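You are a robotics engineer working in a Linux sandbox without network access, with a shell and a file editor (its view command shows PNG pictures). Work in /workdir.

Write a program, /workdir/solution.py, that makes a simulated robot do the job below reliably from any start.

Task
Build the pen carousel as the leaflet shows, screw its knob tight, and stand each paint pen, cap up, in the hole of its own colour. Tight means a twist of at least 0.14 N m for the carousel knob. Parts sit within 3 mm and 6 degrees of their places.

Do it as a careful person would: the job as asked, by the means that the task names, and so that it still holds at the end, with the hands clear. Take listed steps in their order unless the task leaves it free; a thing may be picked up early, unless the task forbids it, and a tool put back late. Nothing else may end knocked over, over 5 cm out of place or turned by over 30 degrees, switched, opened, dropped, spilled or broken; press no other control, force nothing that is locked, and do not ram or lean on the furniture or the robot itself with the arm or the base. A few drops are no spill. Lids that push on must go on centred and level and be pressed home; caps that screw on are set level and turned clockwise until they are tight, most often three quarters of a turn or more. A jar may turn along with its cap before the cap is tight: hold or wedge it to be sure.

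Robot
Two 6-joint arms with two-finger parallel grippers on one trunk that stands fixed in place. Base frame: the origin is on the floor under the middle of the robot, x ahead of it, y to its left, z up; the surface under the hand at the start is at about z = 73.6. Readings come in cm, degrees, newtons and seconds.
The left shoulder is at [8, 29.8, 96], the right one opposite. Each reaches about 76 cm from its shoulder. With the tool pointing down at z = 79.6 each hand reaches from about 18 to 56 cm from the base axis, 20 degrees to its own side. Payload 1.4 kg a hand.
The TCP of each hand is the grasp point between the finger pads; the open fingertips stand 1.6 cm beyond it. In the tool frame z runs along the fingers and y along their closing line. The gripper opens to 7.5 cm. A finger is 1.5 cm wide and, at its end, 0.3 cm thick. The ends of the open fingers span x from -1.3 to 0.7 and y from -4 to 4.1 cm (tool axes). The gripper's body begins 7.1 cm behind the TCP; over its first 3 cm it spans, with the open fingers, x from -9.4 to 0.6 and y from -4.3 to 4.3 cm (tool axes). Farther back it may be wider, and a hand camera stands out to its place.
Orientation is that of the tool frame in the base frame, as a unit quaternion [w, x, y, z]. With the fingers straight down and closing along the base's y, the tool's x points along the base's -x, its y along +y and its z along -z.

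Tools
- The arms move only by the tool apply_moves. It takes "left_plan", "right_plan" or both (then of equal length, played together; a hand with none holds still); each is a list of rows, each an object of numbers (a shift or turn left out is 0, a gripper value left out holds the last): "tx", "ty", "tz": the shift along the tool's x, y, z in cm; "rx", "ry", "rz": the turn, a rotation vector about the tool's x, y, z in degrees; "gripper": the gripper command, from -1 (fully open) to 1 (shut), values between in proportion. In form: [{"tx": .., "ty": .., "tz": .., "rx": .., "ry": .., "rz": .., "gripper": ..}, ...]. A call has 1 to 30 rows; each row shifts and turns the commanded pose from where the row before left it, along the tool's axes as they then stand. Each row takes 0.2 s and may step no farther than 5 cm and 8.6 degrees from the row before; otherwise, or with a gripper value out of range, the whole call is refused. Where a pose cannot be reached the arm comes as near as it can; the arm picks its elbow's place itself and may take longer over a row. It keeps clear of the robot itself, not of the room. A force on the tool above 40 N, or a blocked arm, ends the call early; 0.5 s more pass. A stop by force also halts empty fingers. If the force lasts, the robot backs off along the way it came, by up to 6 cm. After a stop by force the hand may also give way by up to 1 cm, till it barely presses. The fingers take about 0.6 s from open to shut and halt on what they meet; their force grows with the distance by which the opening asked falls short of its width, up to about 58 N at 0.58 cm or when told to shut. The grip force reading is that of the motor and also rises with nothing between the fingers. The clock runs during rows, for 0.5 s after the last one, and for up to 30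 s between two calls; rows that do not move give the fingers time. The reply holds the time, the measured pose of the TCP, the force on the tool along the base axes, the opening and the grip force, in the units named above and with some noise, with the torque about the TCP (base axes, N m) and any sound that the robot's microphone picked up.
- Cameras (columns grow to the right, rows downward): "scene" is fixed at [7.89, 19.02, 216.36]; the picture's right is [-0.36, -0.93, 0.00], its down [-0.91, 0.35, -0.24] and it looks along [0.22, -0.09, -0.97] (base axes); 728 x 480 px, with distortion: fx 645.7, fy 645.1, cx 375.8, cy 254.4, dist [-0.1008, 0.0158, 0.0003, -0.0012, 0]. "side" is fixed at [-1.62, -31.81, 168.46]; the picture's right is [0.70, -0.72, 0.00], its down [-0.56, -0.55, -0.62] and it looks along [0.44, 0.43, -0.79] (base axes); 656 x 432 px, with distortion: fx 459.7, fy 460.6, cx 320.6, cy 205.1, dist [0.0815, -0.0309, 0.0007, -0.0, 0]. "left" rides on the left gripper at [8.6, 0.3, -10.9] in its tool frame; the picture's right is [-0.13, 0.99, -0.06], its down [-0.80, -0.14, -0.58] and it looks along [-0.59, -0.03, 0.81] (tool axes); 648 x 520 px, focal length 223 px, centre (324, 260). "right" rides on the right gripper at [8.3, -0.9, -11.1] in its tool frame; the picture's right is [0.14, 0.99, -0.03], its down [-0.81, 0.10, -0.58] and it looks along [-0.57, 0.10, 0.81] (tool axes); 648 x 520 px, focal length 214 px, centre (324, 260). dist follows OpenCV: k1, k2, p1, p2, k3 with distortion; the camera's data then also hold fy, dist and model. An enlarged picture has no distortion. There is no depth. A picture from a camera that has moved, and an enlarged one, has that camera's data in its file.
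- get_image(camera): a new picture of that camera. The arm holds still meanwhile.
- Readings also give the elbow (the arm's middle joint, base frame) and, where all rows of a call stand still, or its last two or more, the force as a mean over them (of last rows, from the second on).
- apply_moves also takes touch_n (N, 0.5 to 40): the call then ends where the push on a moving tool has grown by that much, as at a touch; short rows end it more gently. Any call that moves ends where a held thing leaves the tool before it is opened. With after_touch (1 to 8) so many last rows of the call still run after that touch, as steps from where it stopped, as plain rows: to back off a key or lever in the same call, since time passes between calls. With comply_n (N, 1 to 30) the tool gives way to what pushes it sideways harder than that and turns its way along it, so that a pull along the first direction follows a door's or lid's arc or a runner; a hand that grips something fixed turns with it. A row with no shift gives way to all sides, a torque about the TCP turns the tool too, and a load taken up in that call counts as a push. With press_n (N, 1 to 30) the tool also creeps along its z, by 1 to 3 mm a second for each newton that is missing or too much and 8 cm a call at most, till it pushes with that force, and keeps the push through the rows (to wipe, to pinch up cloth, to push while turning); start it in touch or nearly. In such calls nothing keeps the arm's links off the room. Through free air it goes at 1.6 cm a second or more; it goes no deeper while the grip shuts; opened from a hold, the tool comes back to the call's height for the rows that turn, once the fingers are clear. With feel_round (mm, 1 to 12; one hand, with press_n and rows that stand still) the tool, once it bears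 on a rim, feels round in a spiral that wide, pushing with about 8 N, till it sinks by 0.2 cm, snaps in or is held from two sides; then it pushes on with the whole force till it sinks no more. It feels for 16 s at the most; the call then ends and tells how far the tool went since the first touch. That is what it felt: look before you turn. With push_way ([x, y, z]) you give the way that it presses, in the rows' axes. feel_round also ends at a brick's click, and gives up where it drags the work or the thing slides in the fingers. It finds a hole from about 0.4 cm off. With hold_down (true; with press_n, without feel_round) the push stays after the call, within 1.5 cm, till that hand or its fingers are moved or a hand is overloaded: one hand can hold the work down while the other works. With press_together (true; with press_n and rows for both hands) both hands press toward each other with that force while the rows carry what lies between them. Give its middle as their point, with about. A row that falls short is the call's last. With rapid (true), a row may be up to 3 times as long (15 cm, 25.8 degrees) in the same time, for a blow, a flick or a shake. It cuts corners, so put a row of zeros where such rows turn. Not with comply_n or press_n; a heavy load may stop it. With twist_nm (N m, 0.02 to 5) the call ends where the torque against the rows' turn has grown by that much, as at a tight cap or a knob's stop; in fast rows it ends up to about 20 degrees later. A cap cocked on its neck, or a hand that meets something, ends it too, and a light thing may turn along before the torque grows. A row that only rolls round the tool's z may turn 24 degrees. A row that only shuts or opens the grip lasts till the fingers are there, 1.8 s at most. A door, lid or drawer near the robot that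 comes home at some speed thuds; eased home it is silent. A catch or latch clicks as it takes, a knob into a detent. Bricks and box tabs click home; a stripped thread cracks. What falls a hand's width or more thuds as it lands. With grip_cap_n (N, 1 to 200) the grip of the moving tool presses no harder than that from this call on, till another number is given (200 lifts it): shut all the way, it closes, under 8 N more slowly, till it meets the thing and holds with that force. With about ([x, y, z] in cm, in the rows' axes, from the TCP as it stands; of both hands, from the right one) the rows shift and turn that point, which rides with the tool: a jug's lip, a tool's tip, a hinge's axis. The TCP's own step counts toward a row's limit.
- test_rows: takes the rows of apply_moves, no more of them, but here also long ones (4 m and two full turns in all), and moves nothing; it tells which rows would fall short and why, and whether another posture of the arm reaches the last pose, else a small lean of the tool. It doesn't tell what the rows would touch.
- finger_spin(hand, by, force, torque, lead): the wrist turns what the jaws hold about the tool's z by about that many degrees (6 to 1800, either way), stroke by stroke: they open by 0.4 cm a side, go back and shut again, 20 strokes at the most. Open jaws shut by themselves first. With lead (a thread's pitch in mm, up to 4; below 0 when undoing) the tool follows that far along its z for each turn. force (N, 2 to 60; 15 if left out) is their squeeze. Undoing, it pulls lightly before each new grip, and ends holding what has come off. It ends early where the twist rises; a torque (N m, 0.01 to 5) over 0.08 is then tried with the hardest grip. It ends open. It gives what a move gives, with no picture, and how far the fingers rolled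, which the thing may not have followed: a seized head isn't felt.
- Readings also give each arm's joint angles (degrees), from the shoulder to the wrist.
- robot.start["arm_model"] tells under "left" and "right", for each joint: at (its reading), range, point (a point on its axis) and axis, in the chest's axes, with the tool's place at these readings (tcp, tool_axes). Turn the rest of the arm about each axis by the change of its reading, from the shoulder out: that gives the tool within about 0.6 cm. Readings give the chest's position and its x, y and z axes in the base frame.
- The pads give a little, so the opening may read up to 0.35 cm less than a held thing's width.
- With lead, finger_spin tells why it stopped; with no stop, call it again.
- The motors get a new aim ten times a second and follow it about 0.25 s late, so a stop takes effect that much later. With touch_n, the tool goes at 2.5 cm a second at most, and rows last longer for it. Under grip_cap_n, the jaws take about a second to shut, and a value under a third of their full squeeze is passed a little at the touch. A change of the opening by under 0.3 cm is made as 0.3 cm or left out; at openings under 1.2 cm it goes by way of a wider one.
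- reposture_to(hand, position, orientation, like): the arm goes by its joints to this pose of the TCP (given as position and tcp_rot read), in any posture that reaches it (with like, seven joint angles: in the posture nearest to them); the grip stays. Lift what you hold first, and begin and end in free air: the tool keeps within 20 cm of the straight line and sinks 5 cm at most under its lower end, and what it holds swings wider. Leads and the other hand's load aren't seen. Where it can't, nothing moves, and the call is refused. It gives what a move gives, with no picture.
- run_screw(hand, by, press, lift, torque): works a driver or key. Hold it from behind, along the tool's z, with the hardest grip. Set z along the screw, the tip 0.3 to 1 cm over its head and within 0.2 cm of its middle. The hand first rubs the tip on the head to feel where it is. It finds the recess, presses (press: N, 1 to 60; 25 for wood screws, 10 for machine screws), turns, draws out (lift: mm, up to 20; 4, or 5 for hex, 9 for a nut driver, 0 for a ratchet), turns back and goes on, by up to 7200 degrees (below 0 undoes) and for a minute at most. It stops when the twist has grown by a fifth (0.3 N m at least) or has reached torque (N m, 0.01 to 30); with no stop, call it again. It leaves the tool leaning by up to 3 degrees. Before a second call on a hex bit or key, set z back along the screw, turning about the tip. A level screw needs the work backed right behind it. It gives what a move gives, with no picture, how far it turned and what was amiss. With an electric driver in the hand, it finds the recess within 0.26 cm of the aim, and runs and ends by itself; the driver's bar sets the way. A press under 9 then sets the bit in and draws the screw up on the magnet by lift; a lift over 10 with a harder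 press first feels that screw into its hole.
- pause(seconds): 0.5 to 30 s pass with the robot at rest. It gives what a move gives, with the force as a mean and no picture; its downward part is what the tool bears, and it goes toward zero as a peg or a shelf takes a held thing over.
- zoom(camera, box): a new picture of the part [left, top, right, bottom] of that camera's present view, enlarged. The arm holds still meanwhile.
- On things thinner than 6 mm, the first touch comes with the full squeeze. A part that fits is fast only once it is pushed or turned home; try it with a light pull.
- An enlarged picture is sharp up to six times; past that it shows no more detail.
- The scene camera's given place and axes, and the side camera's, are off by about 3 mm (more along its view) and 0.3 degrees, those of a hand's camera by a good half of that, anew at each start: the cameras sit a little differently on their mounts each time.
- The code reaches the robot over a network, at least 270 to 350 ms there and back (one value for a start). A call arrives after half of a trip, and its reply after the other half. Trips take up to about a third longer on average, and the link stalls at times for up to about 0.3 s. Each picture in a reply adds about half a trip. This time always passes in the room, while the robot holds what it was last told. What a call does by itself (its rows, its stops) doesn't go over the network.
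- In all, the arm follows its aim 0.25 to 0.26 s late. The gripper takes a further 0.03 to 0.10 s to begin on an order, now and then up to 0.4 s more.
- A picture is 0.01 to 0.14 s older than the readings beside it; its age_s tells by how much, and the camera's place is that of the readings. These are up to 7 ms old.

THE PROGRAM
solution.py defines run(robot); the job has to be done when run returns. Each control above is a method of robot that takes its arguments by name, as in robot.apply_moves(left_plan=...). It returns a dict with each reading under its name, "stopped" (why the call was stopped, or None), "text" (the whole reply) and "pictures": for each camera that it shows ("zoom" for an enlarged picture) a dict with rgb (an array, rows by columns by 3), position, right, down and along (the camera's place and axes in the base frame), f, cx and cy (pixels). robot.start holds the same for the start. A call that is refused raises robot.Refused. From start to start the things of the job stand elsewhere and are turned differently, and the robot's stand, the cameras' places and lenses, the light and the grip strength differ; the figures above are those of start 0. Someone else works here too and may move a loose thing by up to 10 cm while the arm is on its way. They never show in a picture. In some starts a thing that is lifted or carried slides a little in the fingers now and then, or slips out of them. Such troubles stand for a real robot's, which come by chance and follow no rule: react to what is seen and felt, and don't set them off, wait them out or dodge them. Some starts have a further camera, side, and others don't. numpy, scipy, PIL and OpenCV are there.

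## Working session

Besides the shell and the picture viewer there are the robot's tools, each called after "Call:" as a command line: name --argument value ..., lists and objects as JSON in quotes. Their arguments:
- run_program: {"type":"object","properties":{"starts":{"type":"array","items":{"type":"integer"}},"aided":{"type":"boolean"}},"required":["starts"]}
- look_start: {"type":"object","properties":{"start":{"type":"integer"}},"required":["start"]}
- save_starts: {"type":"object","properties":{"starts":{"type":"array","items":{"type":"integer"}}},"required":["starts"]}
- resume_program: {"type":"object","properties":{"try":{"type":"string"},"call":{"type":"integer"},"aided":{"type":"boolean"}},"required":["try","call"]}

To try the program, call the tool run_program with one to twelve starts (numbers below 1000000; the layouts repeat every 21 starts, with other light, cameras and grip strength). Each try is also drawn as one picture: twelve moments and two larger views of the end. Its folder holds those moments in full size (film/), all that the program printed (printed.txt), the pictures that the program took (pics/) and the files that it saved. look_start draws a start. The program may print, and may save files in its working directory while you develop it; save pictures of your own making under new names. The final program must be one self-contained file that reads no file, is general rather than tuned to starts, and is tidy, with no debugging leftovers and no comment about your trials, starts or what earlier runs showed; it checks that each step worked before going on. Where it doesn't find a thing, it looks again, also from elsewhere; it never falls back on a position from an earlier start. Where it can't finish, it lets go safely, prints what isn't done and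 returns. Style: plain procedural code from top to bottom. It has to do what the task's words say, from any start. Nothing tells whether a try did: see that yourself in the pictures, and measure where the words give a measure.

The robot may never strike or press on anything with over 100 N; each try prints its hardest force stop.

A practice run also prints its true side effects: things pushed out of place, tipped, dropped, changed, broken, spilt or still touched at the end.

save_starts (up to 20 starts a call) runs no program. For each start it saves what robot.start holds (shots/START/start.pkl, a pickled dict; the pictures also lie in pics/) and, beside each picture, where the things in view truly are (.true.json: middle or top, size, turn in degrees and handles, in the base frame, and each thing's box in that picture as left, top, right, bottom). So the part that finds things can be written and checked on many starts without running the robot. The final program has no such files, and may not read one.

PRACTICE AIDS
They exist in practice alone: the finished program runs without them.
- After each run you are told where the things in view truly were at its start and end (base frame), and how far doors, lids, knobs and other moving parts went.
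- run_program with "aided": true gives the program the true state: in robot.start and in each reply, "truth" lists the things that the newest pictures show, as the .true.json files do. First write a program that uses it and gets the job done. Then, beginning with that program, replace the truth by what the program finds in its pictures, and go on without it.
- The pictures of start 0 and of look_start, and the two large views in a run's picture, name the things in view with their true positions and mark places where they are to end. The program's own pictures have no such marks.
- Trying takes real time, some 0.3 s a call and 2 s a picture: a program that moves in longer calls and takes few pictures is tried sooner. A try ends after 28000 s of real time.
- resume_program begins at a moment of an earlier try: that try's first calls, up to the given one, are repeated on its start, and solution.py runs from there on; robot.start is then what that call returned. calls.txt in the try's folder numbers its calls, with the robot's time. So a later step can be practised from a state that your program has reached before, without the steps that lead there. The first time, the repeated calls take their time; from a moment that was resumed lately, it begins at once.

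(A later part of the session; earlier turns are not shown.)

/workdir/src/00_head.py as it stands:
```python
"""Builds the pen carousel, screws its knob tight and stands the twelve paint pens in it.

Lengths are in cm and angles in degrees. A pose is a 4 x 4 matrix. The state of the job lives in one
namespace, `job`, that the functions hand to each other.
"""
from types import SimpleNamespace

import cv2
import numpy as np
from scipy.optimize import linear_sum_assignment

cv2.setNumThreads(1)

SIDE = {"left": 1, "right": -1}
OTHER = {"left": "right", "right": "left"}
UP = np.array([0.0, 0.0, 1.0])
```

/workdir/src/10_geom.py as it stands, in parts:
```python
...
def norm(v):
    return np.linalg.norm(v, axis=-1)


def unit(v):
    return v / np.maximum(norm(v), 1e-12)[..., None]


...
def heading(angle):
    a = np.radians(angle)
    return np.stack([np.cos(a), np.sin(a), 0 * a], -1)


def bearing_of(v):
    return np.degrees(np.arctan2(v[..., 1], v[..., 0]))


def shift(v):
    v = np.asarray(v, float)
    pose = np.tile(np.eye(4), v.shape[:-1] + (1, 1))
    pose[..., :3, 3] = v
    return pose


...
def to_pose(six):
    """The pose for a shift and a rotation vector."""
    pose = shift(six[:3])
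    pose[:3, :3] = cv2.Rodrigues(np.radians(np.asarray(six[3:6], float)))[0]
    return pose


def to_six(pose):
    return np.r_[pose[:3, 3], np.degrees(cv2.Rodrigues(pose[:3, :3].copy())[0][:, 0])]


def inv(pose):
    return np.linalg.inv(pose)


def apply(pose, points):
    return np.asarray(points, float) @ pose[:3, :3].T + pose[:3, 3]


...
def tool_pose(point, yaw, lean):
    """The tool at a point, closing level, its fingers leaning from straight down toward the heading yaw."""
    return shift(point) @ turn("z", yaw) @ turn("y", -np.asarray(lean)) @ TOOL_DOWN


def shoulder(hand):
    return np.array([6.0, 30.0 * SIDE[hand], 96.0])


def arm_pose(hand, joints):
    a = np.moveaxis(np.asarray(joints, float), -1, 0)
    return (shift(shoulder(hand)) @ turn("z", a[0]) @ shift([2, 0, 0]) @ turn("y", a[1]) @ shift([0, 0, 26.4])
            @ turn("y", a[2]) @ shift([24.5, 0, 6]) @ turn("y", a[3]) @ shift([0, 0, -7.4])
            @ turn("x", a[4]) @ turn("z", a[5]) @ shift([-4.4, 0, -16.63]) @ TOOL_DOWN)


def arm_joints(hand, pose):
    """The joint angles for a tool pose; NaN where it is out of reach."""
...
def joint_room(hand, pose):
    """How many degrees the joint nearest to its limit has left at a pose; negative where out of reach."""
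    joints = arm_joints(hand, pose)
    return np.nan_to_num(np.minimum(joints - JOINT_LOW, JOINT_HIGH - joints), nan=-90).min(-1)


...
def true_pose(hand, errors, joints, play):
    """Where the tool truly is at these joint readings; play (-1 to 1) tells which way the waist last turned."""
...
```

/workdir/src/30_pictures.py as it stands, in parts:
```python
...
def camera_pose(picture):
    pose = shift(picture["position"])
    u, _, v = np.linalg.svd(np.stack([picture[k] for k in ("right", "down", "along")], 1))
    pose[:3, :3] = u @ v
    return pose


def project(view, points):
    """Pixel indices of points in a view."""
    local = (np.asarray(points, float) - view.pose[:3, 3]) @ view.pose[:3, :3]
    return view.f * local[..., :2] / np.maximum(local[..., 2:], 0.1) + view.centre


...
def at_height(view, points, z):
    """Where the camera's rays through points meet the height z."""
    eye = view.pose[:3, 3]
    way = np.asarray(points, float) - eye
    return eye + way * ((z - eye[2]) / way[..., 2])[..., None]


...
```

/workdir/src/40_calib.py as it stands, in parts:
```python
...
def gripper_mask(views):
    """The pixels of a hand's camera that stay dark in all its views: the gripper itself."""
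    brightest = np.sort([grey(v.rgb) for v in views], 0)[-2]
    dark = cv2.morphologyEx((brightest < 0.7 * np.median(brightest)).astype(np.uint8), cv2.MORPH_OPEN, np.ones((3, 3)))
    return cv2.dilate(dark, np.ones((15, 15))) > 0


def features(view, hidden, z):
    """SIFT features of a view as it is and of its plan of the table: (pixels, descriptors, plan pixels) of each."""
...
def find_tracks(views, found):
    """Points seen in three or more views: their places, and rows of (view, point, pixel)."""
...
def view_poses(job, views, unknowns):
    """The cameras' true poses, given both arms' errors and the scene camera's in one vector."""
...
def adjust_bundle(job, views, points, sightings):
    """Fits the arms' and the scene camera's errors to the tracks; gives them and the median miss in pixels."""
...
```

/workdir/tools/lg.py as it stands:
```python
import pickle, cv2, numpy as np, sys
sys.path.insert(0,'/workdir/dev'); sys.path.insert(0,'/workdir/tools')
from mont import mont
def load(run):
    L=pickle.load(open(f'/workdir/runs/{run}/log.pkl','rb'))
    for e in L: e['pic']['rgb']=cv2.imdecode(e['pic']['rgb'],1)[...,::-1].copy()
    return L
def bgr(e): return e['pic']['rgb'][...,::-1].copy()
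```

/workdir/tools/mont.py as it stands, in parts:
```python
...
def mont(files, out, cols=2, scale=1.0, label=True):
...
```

```bash
cd /workdir && python3 -c "import matplotlib; print(matplotlib.__version__)"; cat > tools/fr.py <<'E'
import pickle,numpy as np
np.set_printoptions(precision=2, suppress=True, linewidth=200,floatmode='fixed',sign=' ')
L=pickle.load(open('/workdir/runs/008_start0/fr.pkl','rb'))
a0=L[0]['cmd']
for e in L[:52]: print(f"{e['cmd'][0]-a0[0]:.2f}",e['got']-a0,np.array(e['F']))
for s in (0,1,5):
    L=pickle.load(open(f'/workdir/runs/008_start{s}/fr.pkl','rb'))
    C=np.array([e['cmd'] for e in L]);G=np.array([e['got'] for e in L])
    want=C[1:]-G[:-1];lag=(C-G)[1:]
    for j in range(6):
        best=None
        for lo in np.arange(-.8,.3,.01):
            for hi in np.arange(-.3,.8,.01):
                if hi<lo: continue
                r=(lag[:,j]-np.clip(want[:,j],lo,hi)).std()+abs((lag[:,j]-np.clip(want[:,j],lo,hi)).mean())
                if best is None or r<best[0]: best=(r,lo,hi)
        print(s,j,np.array(best))
E
python3 tools/fr.py
```

```text
0.00 [ 0.15 -0.35  0.52 -0.07 -0.04  0.17] [-0.40  0.50 -0.50]
0.00 [ 0.15 -0.35  0.52 -0.07 -0.04  0.17] [ 0.40  0.50  0.30]
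0.00 [ 0.15 -0.35  0.52 -0.07 -0.04  0.17] [ 0.20  0.50  0.00]
0.00 [ 0.15 -0.35  0.52 -0.07 -0.04  0.17] [ 0.30 -0.40  0.20]
0.08 [ 0.13 -0.13  0.26 -0.05 -0.00  0.29] [-0.20 -0.60 -0.90]
0.16 [ 0.06  0.20 -0.15  0.46  0.27  0.19] [-0.90  0.00 -1.10]
0.24 [ 0.10  0.16  0.29  0.08  0.38  0.24] [ 1.20 -0.60  1.20]
0.32 [ 0.09  0.34  0.32  0.21  0.39  0.50] [-1.10  0.00 -1.60]
0.40 [ 0.28  0.34  0.52  0.04  0.33  0.47] [ 0.00 -0.30  0.40]
0.48 [ 0.27  0.44  0.49  0.58  0.47  0.59] [-0.60 -0.80 -0.30]
0.56 [ 0.50  0.42  0.70  0.35  0.31  0.63] [ 1.30 -1.20  0.80]
0.64 [ 0.67  0.82  0.52  0.72  0.75  0.63] [ 1.00 -0.90  1.00]
0.72 [ 0.68  0.64  1.25  0.27  0.68  0.89] [-1.40  0.30 -1.90]
0.80 [ 0.63  0.66  1.20  0.32  0.84  1.02] [ 0.30  0.20 -0.50]
0.88 [ 0.87  0.91  0.79  0.97  0.75  0.82] [ 1.30 -0.20 -1.10]
0.96 [ 0.96  1.07  0.81  1.04  0.89  1.19] [-0.80  0.50 -0.50]
1.04 [ 1.15  1.04  1.15  0.95  0.73  0.91] [ 0.30  0.30  0.90]
1.12 [ 1.18  1.24  1.00  1.42  0.94  1.24] [ 1.80 -1.20  0.30]
1.04 [ 1.09  1.10  1.21  1.11  0.97  1.07] [ 0.80 -0.10 -0.40]
0.96 [ 1.02  1.20  0.97  1.25  0.97  1.01] [ 0.10 -0.10 -0.20]
0.88 [ 1.15  1.04  0.73  1.06  0.91  0.88] [ 1.80  0.50  1.50]
0.80 [ 0.88  0.94  0.80  0.95  0.88  0.90] [-0.30  0.20  0.10]
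0.72 [ 0.83  0.94  0.79  0.83  0.87  0.70] [-0.40 -0.30 -2.10]
0.64 [ 0.70  0.98  0.19  0.91  0.87  0.68] [ 0.20 -0.50 -0.70]
0.56 [ 0.72  0.88  0.33  0.72  0.72  0.44] [-2.10  0.20 -0.60]
0.48 [ 0.55  0.84  0.07  0.81  0.81  0.47] [-1.00  0.50 -0.70]
0.40 [ 0.42  0.91 -0.07  0.63  0.72  0.26] [-0.40 -0.20  0.00]
0.32 [ 0.43  0.90 -0.15  0.72  0.72  0.25] [-0.40  1.20 -0.60]
0.24 [ 0.37  0.80 -0.08  0.51  0.16  0.19] [-0.30  0.40  1.00]
0.16 [ 0.39  0.61  0.02  0.24  0.21  0.14] [ 0.60 -0.40 -0.10]
0.08 [-0.02  0.61 -0.12  0.24  0.26  0.27] [ 0.40 -0.50  0.80]
0.00 [-0.00  0.45  0.13 -0.08  0.16  0.17] [ 0.60 -0.30  0.20]
0.08 [ 0.09  0.47  0.13 -0.13  0.04  0.23] [ 0.20 -0.80 -0.60]
0.16 [ 0.18  0.41  0.11  0.19  0.08  0.24] [ 1.10 -1.10  1.90]
0.24 [ 0.17  0.52 -0.05  0.37  0.07  0.27] [ 0.20 -0.80  0.60]
0.32 [ 0.13  0.41  0.11  0.22  0.28  0.49] [-0.50  1.30 -0.10]
0.40 [ 0.22  0.36  0.42 -0.05  0.23  0.41] [ 0.40  0.30 -0.40]
0.48 [ 0.39  0.57  0.16  0.50  0.30  0.74] [ 0.50 -0.90  0.40]
0.56 [ 0.47  0.61  0.14  0.64  0.43  0.51] [-1.20  0.40 -1.90]
0.64 [ 0.46  0.63  0.27  0.74  0.59  0.85] [-1.20  1.10 -0.90]
0.72 [ 0.53  0.52  0.63  0.49  0.58  0.90] [-0.10  0.30  0.20]
0.80 [ 0.57  0.77  0.70  0.87  1.03  0.91] [-2.40 -0.10 -1.20]
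0.88 [ 0.74  0.79  0.63  0.94  1.09  0.84] [ 0.20  0.50 -0.30]
0.96 [ 0.92  0.95  0.72  0.93  0.99  0.82] [-0.10  0.70  0.40]
1.04 [ 0.96  0.98  0.82  1.05  1.12  1.12] [ 0.70 -0.10  1.20]
1.12 [ 1.12  0.90  1.45  0.74  1.12  0.97] [-1.60  0.60 -0.30]
1.12 [ 1.15  0.90  1.41  0.80  1.14  1.07] [ 0.70  0.60  0.00]
1.12 [ 1.15  0.90  1.41  0.80  1.14  1.07] [ 0.20  0.20  0.80]
1.12 [ 1.15  0.90  1.41  0.80  1.14  1.07] [ 0.00  0.20 -0.70]
1.12 [ 1.15  0.90  1.41  0.80  1.14  1.07] [-0.50  0.70 -0.70]
0.02 [ 0.10  0.66 -0.23  0.40  0.13  0.44] [ 0.80  0.90  0.70]
0.02 [ 0.17  0.75 -0.33  0.52  0.08  0.39] [-0.70  0.30  0.10]
0 0 [ 0.15 -0.24  0.10]
0 1 [ 0.16 -0.51  0.05]
0 2 [ 0.27 -0.07  0.24]
0 3 [ 0.22 -0.17  0.19]
0 4 [ 0.19 -0.12  0.16]
0 5 [ 0.16 -0.10  0.22]
1 0 [ 0.13 -0.11  0.21]
1 1 [ 0.13 -0.57  0.01]
1 2 [ 0.21  0.12  0.45]
1 3 [ 0.20 -0.25  0.03]
1 4 [ 0.19 -0.23  0.05]
1 5 [ 0.15 -0.08  0.11]
5 0 [ 0.15 -0.21  0.15]
5 1 [ 0.14 -0.48  0.10]
5 2 [ 0.24 -0.04  0.34]
5 3 [ 0.20 -0.28  0.06]
5 4 [ 0.21 -0.10  0.22]
5 5 [ 0.15 -0.06  0.17]Traceback (most recent call last):
  File "<string>", line 1, in <module>
    import matplotlib; print(matplotlib.__version__)
    ^^^^^^^^^^^^^^^^^
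ModuleNotFoundError: No module named 'matplotlib'
```

```bash
cd /workdir && cat > tools/fr.py <<'E'
from off import *
np.set_printoptions(precision=2, suppress=True, linewidth=200,floatmode='fixed',sign=' ')
for s in (0,1,5):
    L=pickle.load(open(f'/workdir/runs/008_start{s}/fr.pkl','rb'))
    E=np.array([np.r_[np.array(e['p'])-e['pc'],to_six(arm_pose('left',e['got'])@inv(arm_pose('left',e['cmd'])))[3:]] for e in L])
    if s==1:
        for i in list(range(3,24))+list(range(86,126)): print(i,L[i]['n'],round(L[i]['t']-L[i-1]['t'],1),L[i]['pc']-L[i-1]['pc'],E[i])
    print(E[4:46].mean(0),E[4:46].std(0),E[90:].mean(0),E[90:].std(0))
E
cd tools; python3 fr.py
```

```text
[ 0.03 -0.03 -0.03  0.01  0.05  0.03] [ 0.06  0.10  0.14  0.22  0.25  0.14] [ 0.15  0.06 -0.11 -0.00  0.11 -0.05] [ 0.10  0.13  0.16  0.18  0.23  0.25]
3 1 1.1 [ 0.00  0.00  0.00] [-0.14 -0.04  0.00  0.22  0.04 -0.02]
4 1 1.2 [-0.02  0.08 -0.11] [-0.04 -0.10  0.10  0.05 -0.27 -0.09]
5 1 1.0 [-0.02  0.08 -0.11] [-0.04 -0.05  0.07  0.03 -0.10  0.10]
6 1 1.1 [-0.02  0.08 -0.11] [-0.01 -0.14  0.14 -0.22 -0.40 -0.11]
7 1 1.2 [-0.02  0.08 -0.11] [ 0.00 -0.12  0.12 -0.08 -0.18 -0.03]
8 1 1.1 [-0.02  0.08 -0.11] [-0.05 -0.17  0.08 -0.20 -0.39 -0.22]
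9 1 1.1 [-0.02  0.08 -0.11] [-0.00 -0.06  0.17  0.10 -0.31  0.04]
10 1 1.1 [-0.02  0.08 -0.11] [ 0.01 -0.13  0.12  0.15 -0.19 -0.12]
11 1 1.2 [-0.02  0.08 -0.11] [-0.00 -0.19  0.11  0.02 -0.14 -0.08]
12 1 1.1 [-0.02  0.08 -0.11] [ 0.03 -0.13  0.06  0.06 -0.12 -0.23]
13 1 1.2 [-0.02  0.08 -0.11] [-0.01 -0.17  0.08  0.03  0.02 -0.05]
14 1 1.1 [-0.02  0.08 -0.11] [ 0.07 -0.13  0.20 -0.12 -0.19 -0.13]
15 1 1.1 [-0.02  0.08 -0.11] [-0.04 -0.11  0.02 -0.09  0.08 -0.05]
16 1 1.1 [-0.02  0.08 -0.10] [ 0.03 -0.11  0.07 -0.24 -0.12 -0.13]
17 1 1.1 [-0.02  0.08 -0.10] [-0.03 -0.01  0.09  0.17 -0.06  0.15]
18 1 1.1 [ 0.02 -0.08  0.10] [ 0.01 -0.08  0.02  0.35  0.14  0.12]
19 1 1.1 [ 0.02 -0.08  0.10] [ 0.06 -0.06 -0.03  0.35  0.00  0.05]
20 1 1.1 [ 0.02 -0.08  0.11] [-0.01  0.01 -0.08  0.49  0.21  0.13]
21 1 1.1 [ 0.02 -0.08  0.11] [ 0.11 -0.11  0.01  0.03  0.02 -0.05]
22 1 1.0 [ 0.02 -0.08  0.11] [ 0.07 -0.02 -0.13  0.17  0.33  0.13]
23 1 1.3 [ 0.02 -0.08  0.11] [ 0.03  0.04 -0.18  0.27  0.43  0.32]
86 1 1.1 [ 0.00  0.00  0.00] [-0.02 -0.15  0.04  0.19  0.13 -0.16]
87 3 1.7 [-0.79  0.07 -0.80] [ 0.11 -0.13 -0.01  0.06 -0.02  0.05]
88 4 1.8 [ 0.52  1.34 -0.85] [ 0.03 -0.15  0.04 -0.06 -0.14 -0.30]
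89 1 1.2 [ 0.00  0.00  0.00] [ 0.01 -0.16  0.05 -0.06 -0.14 -0.30]
90 12 3.3 [-0.30 -1.48  2.01] [ 0.13  0.01 -0.32  0.56  0.13  0.18]
91 4 1.7 [-0.33 -0.06 -0.46] [ 0.16 -0.05 -0.08 -0.09  0.01 -0.08]
92 12 3.3 [ 0.29 -0.65 -1.38] [ 0.06  0.03  0.09  0.38 -0.10  0.34]
93 1 1.2 [ 0.00  0.00  0.00] [ 0.06  0.03  0.10  0.38 -0.10  0.34]
94 4 1.7 [-0.31  1.42  1.00] [ 0.03 -0.13 -0.26  0.42  0.24 -0.19]
95 12 3.3 [ 0.54 -1.58  0.13] [-0.02  0.04  0.02  0.20  0.23  0.23]
96 4 1.7 [ 0.33  1.12  0.31] [ 0.07 -0.24 -0.12  0.28  0.40 -0.46]
97 1 1.2 [ 0.00  0.00  0.00] [ 0.08 -0.23 -0.13  0.28  0.40 -0.46]
98 12 3.2 [-0.19 -0.26 -1.54] [ 0.12 -0.01  0.09 -0.05 -0.14 -0.03]
99 4 1.7 [-1.21  0.65  1.56] [ 0.19 -0.03 -0.06 -0.06  0.14  0.12]
100 12 3.3 [ 0.59 -0.53 -0.77] [ 0.04 -0.01  0.13 -0.03 -0.29 -0.15]
101 1 1.1 [ 0.00  0.00  0.00] [ 0.04 -0.01  0.13 -0.00 -0.18 -0.16]
102 4 1.7 [ 0.89 -0.33  1.63] [ 0.16 -0.04 -0.28  0.40  0.26 -0.29]
103 12 3.3 [-0.57 -1.48  0.68] [ 0.21  0.02 -0.38  0.20  0.19  0.27]
104 4 1.7 [ 0.40  3.15 -2.17] [ 0.20 -0.03  0.13 -0.11 -0.03 -0.62]
105 1 1.1 [ 0.00  0.00  0.00] [ 0.19 -0.05  0.13 -0.11 -0.03 -0.62]
106 12 3.4 [ 0.38 -1.87 -1.12] [ 0.02  0.21  0.08  0.10 -0.17  0.04]
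107 4 1.7 [-2.27  2.72  1.34] [ 0.27 -0.09 -0.09  0.07  0.06 -0.13]
108 1 1.2 [ 0.00  0.00  0.00] [ 0.27 -0.10 -0.12  0.07  0.06 -0.13]
109 12 3.2 [ 2.29 -5.36 -3.31] [ 0.10  0.18  0.01  0.09  0.20 -0.06]
110 4 1.8 [-0.19  1.79  2.94] [ 0.18 -0.09 -0.18  0.10  0.47 -0.10]
111 12 3.3 [ 3.62  5.23  0.27] [ 0.01 -0.04  0.04  0.06  0.18 -0.18]
112 1 1.1 [ 0.00  0.00  0.00] [ 0.01 -0.05  0.04  0.06  0.18 -0.18]
113 4 1.7 [-4.91 -2.96  3.09] [ 0.30  0.03 -0.30 -0.10  0.34  0.06]
114 12 3.3 [ 1.93 -2.67  3.27] [ 0.15  0.12 -0.09  0.19  0.12  0.29]
115 4 1.7 [ 1.19 -0.34 -4.97] [ 0.14 -0.01  0.22 -0.25 -0.34 -0.45]
116 1 1.2 [ 0.00  0.00  0.00] [ 0.15  0.04  0.24 -0.28 -0.33 -0.34]
117 12 3.2 [-3.69 -0.87 -1.98] [ 0.35  0.12 -0.03  0.05 -0.21  0.17]
118 4 1.7 [ 6.11  4.17  0.28] [ 0.11 -0.12  0.04 -0.21 -0.10 -0.22]
119 12 3.3 [-5.79 -1.23  1.33] [ 0.29  0.16 -0.24  0.02  0.24  0.11]
120 1 1.1 [ 0.00  0.00  0.00] [ 0.26  0.11 -0.24  0.02  0.12  0.01]
121 4 1.8 [ 0.04  2.35 -0.68] [ 0.18 -0.05 -0.21  0.33  0.14 -0.11]
122 12 3.3 [ 0.20 -5.18 -1.91] [ 0.12  0.20  0.08 -0.13 -0.07  0.13]
123 4 1.7 [ 1.45  4.83  1.32] [ 0.18 -0.13 -0.33  0.21  0.23 -0.16]
124 1 1.0 [ 0.00  0.00  0.00] [ 0.18 -0.12 -0.34  0.21  0.23 -0.16]
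125 12 3.4 [-1.33 -0.64  2.21] [ 0.32 -0.03 -0.23  0.12  0.14 -0.05]
[ 0.03 -0.07  0.02  0.08  0.01 -0.02] [ 0.05  0.07  0.10  0.20  0.23  0.14] [ 0.15 -0.01 -0.07  0.09  0.07 -0.08] [ 0.10  0.11  0.17  0.20  0.21  0.25]
[-0.02 -0.03  0.02 -0.04  0.03 -0.05] [ 0.05  0.09  0.12  0.18  0.21  0.14] [ 0.10  0.05 -0.09 -0.02  0.20 -0.09] [ 0.10  0.09  0.14  0.24  0.22  0.23]
```

```bash
cd /workdir && cat > src/20_motion.py <<'E'


# ---------------------------------------------------------------- moving

def read_pose(reply, hand):
    w, *axis = reply[hand + "_tcp_rot"]
    angle = 2 * np.degrees(np.arctan2(norm(axis), w))
    return to_pose(np.r_[reply[hand + "_position"], unit(np.array(axis)) * angle])


def take_readings(job, reply):
    job.reply = reply
    for hand in SIDE:
        joints = arm_joints(hand, read_pose(reply, hand))
        job.play[hand] = np.clip(job.play[hand] + 10 * (joints[0] - job.joints.get(hand, joints)[0]), -1, 1)
        job.joints[hand] = joints


def tool_now(job, hand):
    return true_pose(hand, job.errors[hand], job.joints[hand], job.play[hand])


def gap(job, hand):
    return job.reply[hand + "_finger_gap"]


def reading_for(job, hand, pose):
    """The pose that the arm reads when its tool truly is at this one."""
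    reading = pose @ inv(to_pose(job.errors[hand][22:]))
    for _ in range(3):
        truly = true_pose(hand, job.errors[hand], arm_joints(hand, reading), job.play[hand])
        reading = reading @ inv(truly) @ pose
    return reading


def send(job, paths, opening=None, **options):
    """Runs the hands through lists of commanded poses; tells whether they got to the end."""
    length = max(map(len, paths.values()))
    for first in range(0, length, 30):
        plans = {}
        for hand, path in paths.items():
            plans[hand + "_plan"] = []
            for i in range(first, min(first + 30, length)):
                pose = path[min(i, len(path) - 1)]
                row = dict(zip(("tx", "ty", "tz", "rx", "ry", "rz"), to_six(inv(job.command[hand]) @ pose).round(5).tolist()))
                if opening is not None:
                    row["gripper"] = float(np.clip(1 - 2 * opening / WIDE_OPEN, -1, 1))
                plans[hand + "_plan"].append(row)
                job.command[hand] = pose
        take_readings(job, job.robot.apply_moves(**plans, **options))
        if job.reply["stopped"] or "press_n" in options or "comply_n" in options:
            job.command.update({hand: read_pose(job.reply, hand) for hand in paths})
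        if job.reply["stopped"]:
            return False
    return True


def line(start, end, step):
    """Poses along the straight way between two, at most step apart."""
    change = to_six(inv(start) @ end)
    count = int(max(norm(change[:3]) / step, norm(change[3:]) / min(5, 6 * step))) + 1
    return np.array([start @ to_pose(change * (i + 1) / count) for i in range(count)])


def joint_path(hand, start, end):
    """Poses along the way between two on which all joints turn evenly."""
    a, b = arm_joints(hand, start), arm_joints(hand, end)
    fine = arm_pose(hand, np.linspace(a, b, 9))
    steps = np.array([to_six(inv(p) @ q) for p, q in zip(fine, fine[1:])])
    count = int(8 * max(norm(steps[:, :3]).max() / 3, norm(steps[:, 3:]).max() / 6)) + 1
    return arm_pose(hand, np.linspace(a, b, count + 1)[1:])


def glide(job, hand, pose, step=1.0, **options):
    """Moves the tool in a straight line to a true pose."""
    return send(job, {hand: line(job.command[hand], reading_for(job, hand, pose), step)}, **options)


def nudge(job, hand, way, step=0.5, **options):
    """Shifts the commanded pose along the base's axes."""
    return send(job, {hand: line(job.command[hand], shift(way) @ job.command[hand], step)}, **options)


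def settle(job, hand, pose, within, point=(0, 0, 0)):
    """Corrects the lag of the joints till a point of the tool is level-wise that near to its place."""
    for attempt in range(14):
        miss = apply(pose, point) - apply(tool_now(job, hand), point)
        if norm(miss * [1, 1, 0.5]) < within * (1 + attempt / 10):
            return True
        if not nudge(job, hand, 0.8 * miss * min(1, 0.5 / norm(miss))):
            break
    return False


def set_fingers(job, hand, opening, **options):
    send(job, {hand: [job.command[hand]] * 3}, opening, **options)
E
python3 - <<'E'
p='/workdir/src/00_head.py';s=open(p).read()
s=s.replace('UP = np.array([0.0, 0.0, 1.0])\n','UP = np.array([0.0, 0.0, 1.0])\nWIDE_OPEN = 7.5\n');open(p,'w').write(s)
p='/workdir/src/10_geom.py';s=open(p).read()
s=s.replace('''def inv(pose):
    return np.linalg.inv(pose)
''','''def inv(pose):
    back = shift(-(pose[..., None, :3, 3] @ pose[..., :3, :3])[..., 0, :])
    back[..., :3, :3] = np.swapaxes(pose[..., :3, :3], -1, -2)
    return back
''');open(p,'w').write(s)
p='/workdir/src/30_pictures.py';s=open(p).read()
s=s.replace('''def project(view, points):''','''def camera_now(job, camera):
    return tool_now(job, camera) @ job.mount[camera] if camera in SIDE else job.mount[camera] @ to_pose(job.errors[camera])


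def take_view(job, camera, box=None):
    """A picture with all that is needed to measure in it."""
    if box is None:
        picture = job.robot.get_image(camera=camera)["pictures"][camera]
    else:
        picture = job.robot.zoom(camera=camera, box=[int(round(b)) for b in box])["pictures"]["zoom"]
    view = SimpleNamespace(camera=camera, rgb=np.ascontiguousarray(picture["rgb"]), f=picture["f"],
                           centre=np.array([picture["cx"], picture["cy"]]) - 0.5)
    if camera in SIDE:
        view.joints = job.joints[camera] = arm_joints(camera, camera_pose(picture) @ inv(job.mount[camera]))
        view.play = job.play[camera]
    view.pose = camera_now(job, camera)
    view.hands = [(tool_now(job, hand), gap(job, hand)) for hand in SIDE]
    return view


def full_pixels(job, camera, points):
    """Where points lie in a camera's whole, distorted picture."""
    lens, local = job.robot.start["pictures"][camera], apply(inv(camera_now(job, camera)), points)
    flat = local[..., :2] / np.maximum(local[..., 2:], 0.1)
    square = norm(flat)[..., None] ** 2
    k1, k2 = lens.get("dist", (0, 0))[:2]
    return lens["f"] * flat * (1 + k1 * square + k2 * square ** 2) + [lens["cx"], lens["cy"]]


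def look_at(job, camera, point, radius):
    """An enlarged view of the ball round a point."""
    size = np.array(job.robot.start["pictures"][camera]["rgb"].shape[1::-1], float)
    axes = camera_now(job, camera)[:3, :3].T
    pixels = np.clip(full_pixels(job, camera, point + radius * np.r_[axes, -axes]), 0, size)
    span = size * np.clip((np.ptp(pixels, axis=0) / size).max(), 1 / 6, 1)
    corner = np.clip((pixels.min(0) + pixels.max(0) - span) / 2, 0, size - span)
    return take_view(job, camera, np.r_[corner, corner + span])


def project(view, points):''');open(p,'w').write(s)
E
cat > dev/common.py <<'E'


# ---- dev helpers
import pickle, time
np.set_printoptions(precision=2, suppress=True, linewidth=200)
VIEWLOG = []
def log(*a):
    with open('log.txt', 'a') as f: print(*a, file=f)
def keep(view, tag, **kw):
    d = dict(vars(view)); d['rgb'] = cv2.imencode('.png', view.rgb[..., ::-1])[1]; d['tag'] = tag; d.update(kw)
    with open('views.pkl', 'ab') as f: pickle.dump(d, f)
    return view
def dev_job(robot):
    job = SimpleNamespace(robot=robot, joints={}, play={h: 0.0 for h in SIDE}, scale=1.0)
    job.errors = {"left": np.zeros(28), "right": np.zeros(28), "scene": np.zeros(6)}
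    job.command = {h: read_pose(robot.start, h) for h in SIDE}
    if not robot.start.get('pictures') or 'scene' not in robot.start['pictures'] or 'left' not in robot.start['pictures']:
        robot.start['pictures'] = {c: robot.get_image(camera=c)['pictures'][c] for c in ('scene', 'left', 'right')}
    job.mount = {h: inv(job.command[h]) @ camera_pose(robot.start["pictures"][h]) for h in SIDE}
    job.mount["scene"] = camera_pose(robot.start["pictures"]["scene"])
    take_readings(job, robot.start)
    return job
def dev_park(h):
    az = 85 * SIDE[h]
    return tool_pose(shoulder(h) + 27 * heading(az) + [0, 0, 6], az, 15)
def dev_go(job, **T):
    return send(job, {h: joint_path(h, job.command[h], reading_for(job, h, T[h])) for h in T})
def truth(job):
    return {t['name']: t for t in job.robot.get_image(camera='scene')['truth']}
DEV_VIEWS=[(-20,30,98,10,0),(-8,32,102,35,30),(-3,24,97,40,-25),(-16,18,101,20,-40),(-4,14,98,25,10),(-22,10,97,5,25),
       (-12,6,103,45,-10),(-3,2,97,35,35),(-15,-2,97,20,0),(-6,0,100,45,-30),(-20,16,96,35,45),(-12,26,97,15,-15)]
def azim(h, p): return bearing_of(np.asarray(p) - shoulder(h))
def dev_calibrate(job):
    dev_go(job, left=dev_park('left'), right=dev_park('right'))
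    T = truth(job); C = {n: np.array(t['centre']) for n, t in T.items()}
    H, W = job.robot.start['pictures']['scene']['rgb'].shape[:2]
    U = full_pixels(job, 'scene', np.array([[x, y, 75.] for x in range(20, 73, 4) for y in range(-52, 77, 4)]))
    V = []
    for i in range(3):
        for j in range(3):
            b = [max(0, i*W/3-4), max(0, j*H/3-3), min(W, (i+1)*W/3+4), min(H, (j+1)*H/3+3)]
            if ((U > b[:2]) & (U < b[2:])).all(1).any(): V.append(take_view(job, 'scene', b))
    mid = (C['pen tray'] + C['colour wheel']) / 2
    u = C['pen tray'] - C['colour wheel']; u[2] = 0; u *= np.sign(u[1]) / norm(u); v = np.array([u[1], -u[0], 0])
    for h in SIDE:
        for k, (dv, du, z, lean, yaw) in enumerate(DEV_VIEWS):
            p = mid + (dv-2)*v + du*SIDE[h]*u; p[2] = z
            while joint_room(h, tool_pose(p, azim(h, p) + yaw*SIDE[h], lean)) < 4: p = p - heading(azim(h, p))
            dev_go(job, **{h: tool_pose(p, azim(h, p) + yaw*SIDE[h], lean)}); V.append(take_view(job, h))
        dev_go(job, **{h: dev_park(h)})
    M = {h: gripper_mask([v for v in V if v.camera == h]) for h in SIDE}
    F = [features(v, M.get(v.camera, np.zeros(v.rgb.shape[:2], bool)), 75.5) for v in V]
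    un, m = adjust_bundle(job, V, *find_tracks(V, F))
    job.errors = dict(left=un[:28], right=un[28:56], scene=un[56:])
    for w, p in zip(V, view_poses(job, V, un)):
        w.pose = p; w.hands = [(p @ inv(job.mount[w.camera]), 7.5)] if w.camera in SIDE else []; keep(w, 'cal')
    job.T, job.mid, job.u, job.v, job.views = T, mid, u, v, V
    pickle.dump(dict(errors=job.errors, mount=job.mount, T=T), open('job.pkl', 'wb'))
    log('miss', m)
E
cat > dev/e5.py <<'E'
def run(robot):
    job = dev_job(robot); dev_calibrate(job)
    C = {n: np.array(t['centre']) for n, t in job.T.items()}
    C['base'] = job.mid - 3*job.v + [0,0,1]; C['top'] = C['base'] + [0,0,12]
    C['knob'] = np.array([28.3,-17.3,75.7])
    for n, h, r, z in (('nib dish','left',4,81),('long spacer','left',3,81),('thrust bearing','left',3,81),('brass collar','left',3,81),('pen tray','left',9,93),('base','left',9,95),('top','left',4,95),('purple paint pen','left',10,94),
                    ('knob','right',4,81),('colour wheel','right',9,94),('top','right',4,95),('pink paint pen','right',10,94)):
        for k,(yaw, lean, back) in enumerate(((0,5,-3),(20,30,3),(-25,40,5))):
            p = C[n].copy(); p[2] = z; p -= back*heading(azim(h,p)+yaw)
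            while joint_room(h, tool_pose(p, azim(h, p) + yaw, lean)) < 6: p = p - heading(azim(h, p))
            P = tool_pose(p, azim(h,p)+yaw, lean)
            if k == 0 and z < 90: dev_go(job, **{h: shift([0,0,15])@P})
            glide(job, h, P, 2.5); keep(look_at(job, h, C[n], r), n)
        if z < 90: glide(job, h, shift([0,0,15])@P, 2.5)
        if 'paint' in n: dev_go(job, **{h: dev_park(h)})
    # gripper pictures
    dev_go(job, right=tool_pose([36,-14,101], 80, 50), left=tool_pose([38,18,102], -10, 0))
    for opening in (7.5, 2.0):
        set_fingers(job, 'left', opening); keep(look_at(job,'left',tool_now(job,'left')[:3,3],5),'own')
        for yaw in (-10, -100, 80):
            dev_go(job, left=tool_pose([38,18,100], yaw, 0))
            keep(look_at(job, 'right', apply(tool_now(job,'left'),[-2,0,-5]), 9), 'grip')
            if opening > 7: keep(look_at(job, 'right', apply(tool_now(job,'left'),[-2,0,-12]), 20), 'grip')
    set_fingers(job, 'left', 0); keep(look_at(job,'left',tool_now(job,'left')[:3,3],3),'own'); log(job.reply['text'])
E
cat > tools/mk.sh <<'E'
#!/bin/sh
cd /workdir; cat src/[0-8]*.py dev/common.py "$@" > solution.py; python3 -m py_compile solution.py
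E
chmod +x tools/mk.sh; tools/mk.sh dev/e5.py
cd tools; python3 - <<'E'
from off import *
import pickle
s=pickle.load(open('/workdir/shots/0/start.pkl','rb'));c=s['pictures']['scene']
u=cv2.undistortPoints(np.array([[[496.,261.]]]),np.array([[c['f'],0,c['cx']],[0,c['f'],c['cy']],[0,0,1]]),np.array(c['dist']))[0,0]
v=SimpleNamespace(pose=camera_pose(c));print(at_height(v,apply(v.pose,np.r_[u,1]),75.7))
E
```

```text
[ 28.85 -17.99  75.7 ]
```

```bash
cd /workdir && sed -i 's/28.3,-17.3/28.8,-18/' dev/e5.py && tools/mk.sh dev/e5.py
```

```text
(no output)
```

Call:
run_program --starts '[0]' --aided true

```text
start 0: the simulator could not run this start; take another
```

```bash
cd /workdir; ls runs | grep ^009; ls -la runs/009*; cat runs/009*/printed.txt | tail; tail -5 runs/009*/calls.txt
```

```text
009_start0
total 14856
drwxr-xr-x  4 agent agent     4096 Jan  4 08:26 .
drwxr-xr-x 32 agent agent     4096 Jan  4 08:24 ..
drwxr-xr-x  2 agent agent     4096 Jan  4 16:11 .link
-rw-r--r--  1 agent agent     3353 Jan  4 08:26 job.pkl
-rw-r--r--  1 agent agent       25 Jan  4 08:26 log.txt
drwxr-xr-x  2 agent agent     4096 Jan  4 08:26 pics
-rw-r--r--  1 agent agent        0 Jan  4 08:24 printed.txt
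-rw-r--r--  1 agent agent    26056 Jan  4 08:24 solution.py
-rw-r--r--  1 agent agent 15157585 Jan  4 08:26 views.pkltail: cannot open 'runs/009*/calls.txt' for reading: No such file or directory
```

```bash
cd /workdir && ps aux --sort=-%cpu | head -5; cat runs/009*/log.txt; ls runs/009*/pics | tail -3; cat >> tools/off.py <<'E'
def views_of(run):
    V=[]
    with open(f'/workdir/runs/{run}/views.pkl','rb') as f:
        try:
            for _ in range(100000):
                d=pickle.load(f);d['rgb']=cv2.imdecode(d['rgb'],1)[...,::-1].copy();V.append(SimpleNamespace(**d))
        except EOFError: pass
    return V
def B(v): return v.rgb[...,::-1].copy()
E
cd tools; timeout 60 python3 - <<'E'
from off import *
V=views_of('009_start0');print([v.tag for v in V if v.tag!='cal'])
T=pickle.load(open('/workdir/runs/009_start0/job.pkl','rb'))['T']
def azim(h, p): return bearing_of(np.asarray(p) - shoulder(h))
h='left'
for n in ('nib dish','long spacer'):
  for yaw,lean,back in ((0,5,-3),(20,30,3),(-25,40,5)):
    p=np.array(T[n]['centre']);p[2]=81;p-=back*heading(azim(h,p)+yaw)
    P=tool_pose(p,azim(h,p)+yaw,lean);print(n,lean,joint_room(h,P),arm_joints(h,P))
E
```

```text
USER       PID %CPU %MEM    VSZ   RSS TTY      STAT START   TIME COMMAND
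root         1  0.2  0.3  64892 13020 ?        S<Ll 07:43   1:08 /process_api --firecracker-init --addr 0.0.0.0:2024 --max-ws-buffer-size 32768 --block-local-connections --log-vsock-port 5002 --control-vsock-port 5001 --listen-vsock-port 2024 --tcp-readiness-only --auth-required
root      2568  0.1  0.0      0     0 ?        I    16:11   0:00 [kdamond.0]
root        41  0.0  0.0      0     0 ?        S    07:43   0:02 [kcompactd0]
miss 0.31036973179947536
077_zoom.png
079_zoom.json
079_zoom.png
['nib dish', 'nib dish']
nib dish 5 43.86370996543419 [ -5.28  16.84  36.14 -57.97  -0.    -0.  ]
nib dish 30 7.874205705578575 [-13.28 -14.9   72.13 -84.8   12.3   22.19]
nib dish 40 -1.9348078087798086 [ 14.48 -25.69  81.93 -89.53 -23.61 -31.39]
long spacer 5 48.8307587965605 [-17.83  27.33  20.5  -52.83   0.    -0.  ]
long spacer 30 19.629386137698177 [-23.89  -0.25  60.37 -87.95  11.68  20.98]
long spacer 40 8.370862293622096 [ -3.61  -7.07  71.63 -99.25 -21.3  -27.69]
```

```bash
cd /workdir && python3 - <<'E'
p='dev/common.py';s=open(p).read()
s=s.replace("VIEWLOG = []\n","""import faulthandler, resource
try: resource.setrlimit(resource.RLIMIT_CPU, (600, 620))
except ValueError: pass
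_fh = open('hang.txt', 'w')
def watchdog(seconds): faulthandler.dump_traceback_later(seconds, exit=True, file=_fh)
watchdog(1200)
def pull_in(h, p, yaw, lean, room):
    for d in sorted(range(-12, 30), key=abs):
        q = p - d * heading(azim(h, p))
        if joint_room(h, tool_pose(q, azim(h, q) + yaw, lean)) >= room: return q
    raise RuntimeError('no pose')
""")
s=s.replace("while joint_room(h, tool_pose(p, azim(h, p) + yaw*SIDE[h], lean)) < 4: p = p - heading(azim(h, p))","p = pull_in(h, p, yaw*SIDE[h], lean, 4)")
open(p,'w').write(s)
p='dev/e5.py';s=open(p).read()
s=s.replace("while joint_room(h, tool_pose(p, azim(h, p) + yaw, lean)) < 6: p = p - heading(azim(h, p))","p = pull_in(h, p, yaw, lean, 12)")
open(p,'w').write(s)
E
tools/mk.sh dev/e5.py; grep -n "while" solution.py
```

```text
408:        while parent.setdefault(key, key) != key:
```

Call:
run_program --starts '[0]' --aided true

```text
start 0: the program ran to its end; ended at 297 s after 167 calls; force stops 1, the hardest at 40 N; side effects: none; picture: runs/010_start0/film.png
truly, at the start (base frame, cm): thrust bearing middle [35.2, 16.2, 75.3], turned 35.0 degrees; pen tray middle [51.9, 28.0, 75.8], turned 15.0 degrees; short spacer middle [34.3, 11.7, 75.5], turned 39.0 degrees; colour wheel middle [47.7, -6.0, 76.1], turned -146.0 degrees; long spacer middle [34.3, 20.9, 76.0], turned 82.0 degrees; nib dish middle [29.8, 27.8, 75.5], turned 86.0 degrees; brass collar middle [33.3, 5.5, 75.3], turned 163.0 degrees; red paint pen middle [57.8, 44.0, 81.9], turned 124.0 degrees; orange paint pen middle [61.7, 41.0, 81.9], turned -54.0 degrees; yellow paint pen middle [53.9, 47.1, 81.9], turned -20.0 degrees; green paint pen middle [40.0, -22.2, 81.9], turned 115.0 degrees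; teal paint pen middle [50.9, -23.9, 81.9], turned -70.0 degrees; blue paint pen middle [41.5, -26.9, 81.9], turned 111.0 degrees; purple paint pen middle [50.8, 43.2, 81.9], turned 168.0 degrees; pink paint pen middle [44.7, -20.7, 81.9], turned -1.0 degrees; brown paint pen middle [54.7, 40.1, 81.9], turned -113.0 degrees
truly, at the end (base frame, cm): thrust bearing middle [35.2, 16.2, 75.3], turned 35.0 degrees; pen tray middle [51.9, 28.0, 75.8], turned 15.0 degrees; short spacer middle [34.3, 11.7, 75.5], turned 39.0 degrees; colour wheel middle [47.7, -6.0, 76.1], turned -146.0 degrees; long spacer middle [34.3, 20.9, 76.0], turned 82.0 degrees; nib dish middle [29.8, 27.8, 75.5], turned 86.0 degrees; brass collar middle [33.3, 5.5, 75.3], turned 163.0 degrees; red paint pen middle [57.8, 44.0, 81.9], turned 124.0 degrees; orange paint pen middle [61.7, 41.0, 81.9], turned -54.0 degrees; yellow paint pen middle [53.9, 47.1, 81.9], turned -20.0 degrees; green paint pen middle [40.0, -22.2, 81.9], turned 115.0 degrees; teal paint pen middle [50.9, -23.9, 81.9], turned -70.0 degrees; blue paint pen middle [41.5, -26.9, 81.9], turned 111.0 degrees; purple paint pen middle [50.8, 43.2, 81.9], turned 168.0 degrees; pink paint pen middle [44.7, -20.7, 81.9], turned -1.0 degrees; brown paint pen middle [54.7, 40.1, 81.9], turned -113.0 degrees
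```

```bash
cd /workdir/tools; grep -n -i "stop" ../runs/010_start0/calls.txt | cut -c1-300; tail -3 ../runs/010_start0/calls.txt | cut -c1-300; cat ../runs/010_start0/log.txt | head -12; timeout 60 python3 - <<'E'
from off import *
V=views_of('010_start0');V=[v for v in V if v.tag!='cal']
mont([B(v) for v in V[:36]],'/workdir/v/a.png',6,0.5)
mont([B(v) for v in V[36:]],'/workdir/v/b.png',4,0.6)
E
```

```text
165 294.4 s zoom
166 296.4 s apply_moves
167 296.8 s zoom
miss 0.2708102865931996
t: 296.4
left_position: [38.3, 32.03, 100.02]
left_tcp_rot: [-0.005, 0.762, -0.648, 0.019]
left_force: [0.4, 1.0, -0.2]
left_mean force: [-0.54, -0.29, -0.18]
left_wrist_torque: [0.03, -0.03, -0.01]
left_finger_gap: 0.0
left_gripper_force: 43.1
left_joint angles: [-12.1, 9.4, 0.0, 90.0, 78.8, 88.6, 87.2]
left_elbow: [12.2, 31.3, 122.0]
right_position: [48.1, -27.54, 95.33]
```

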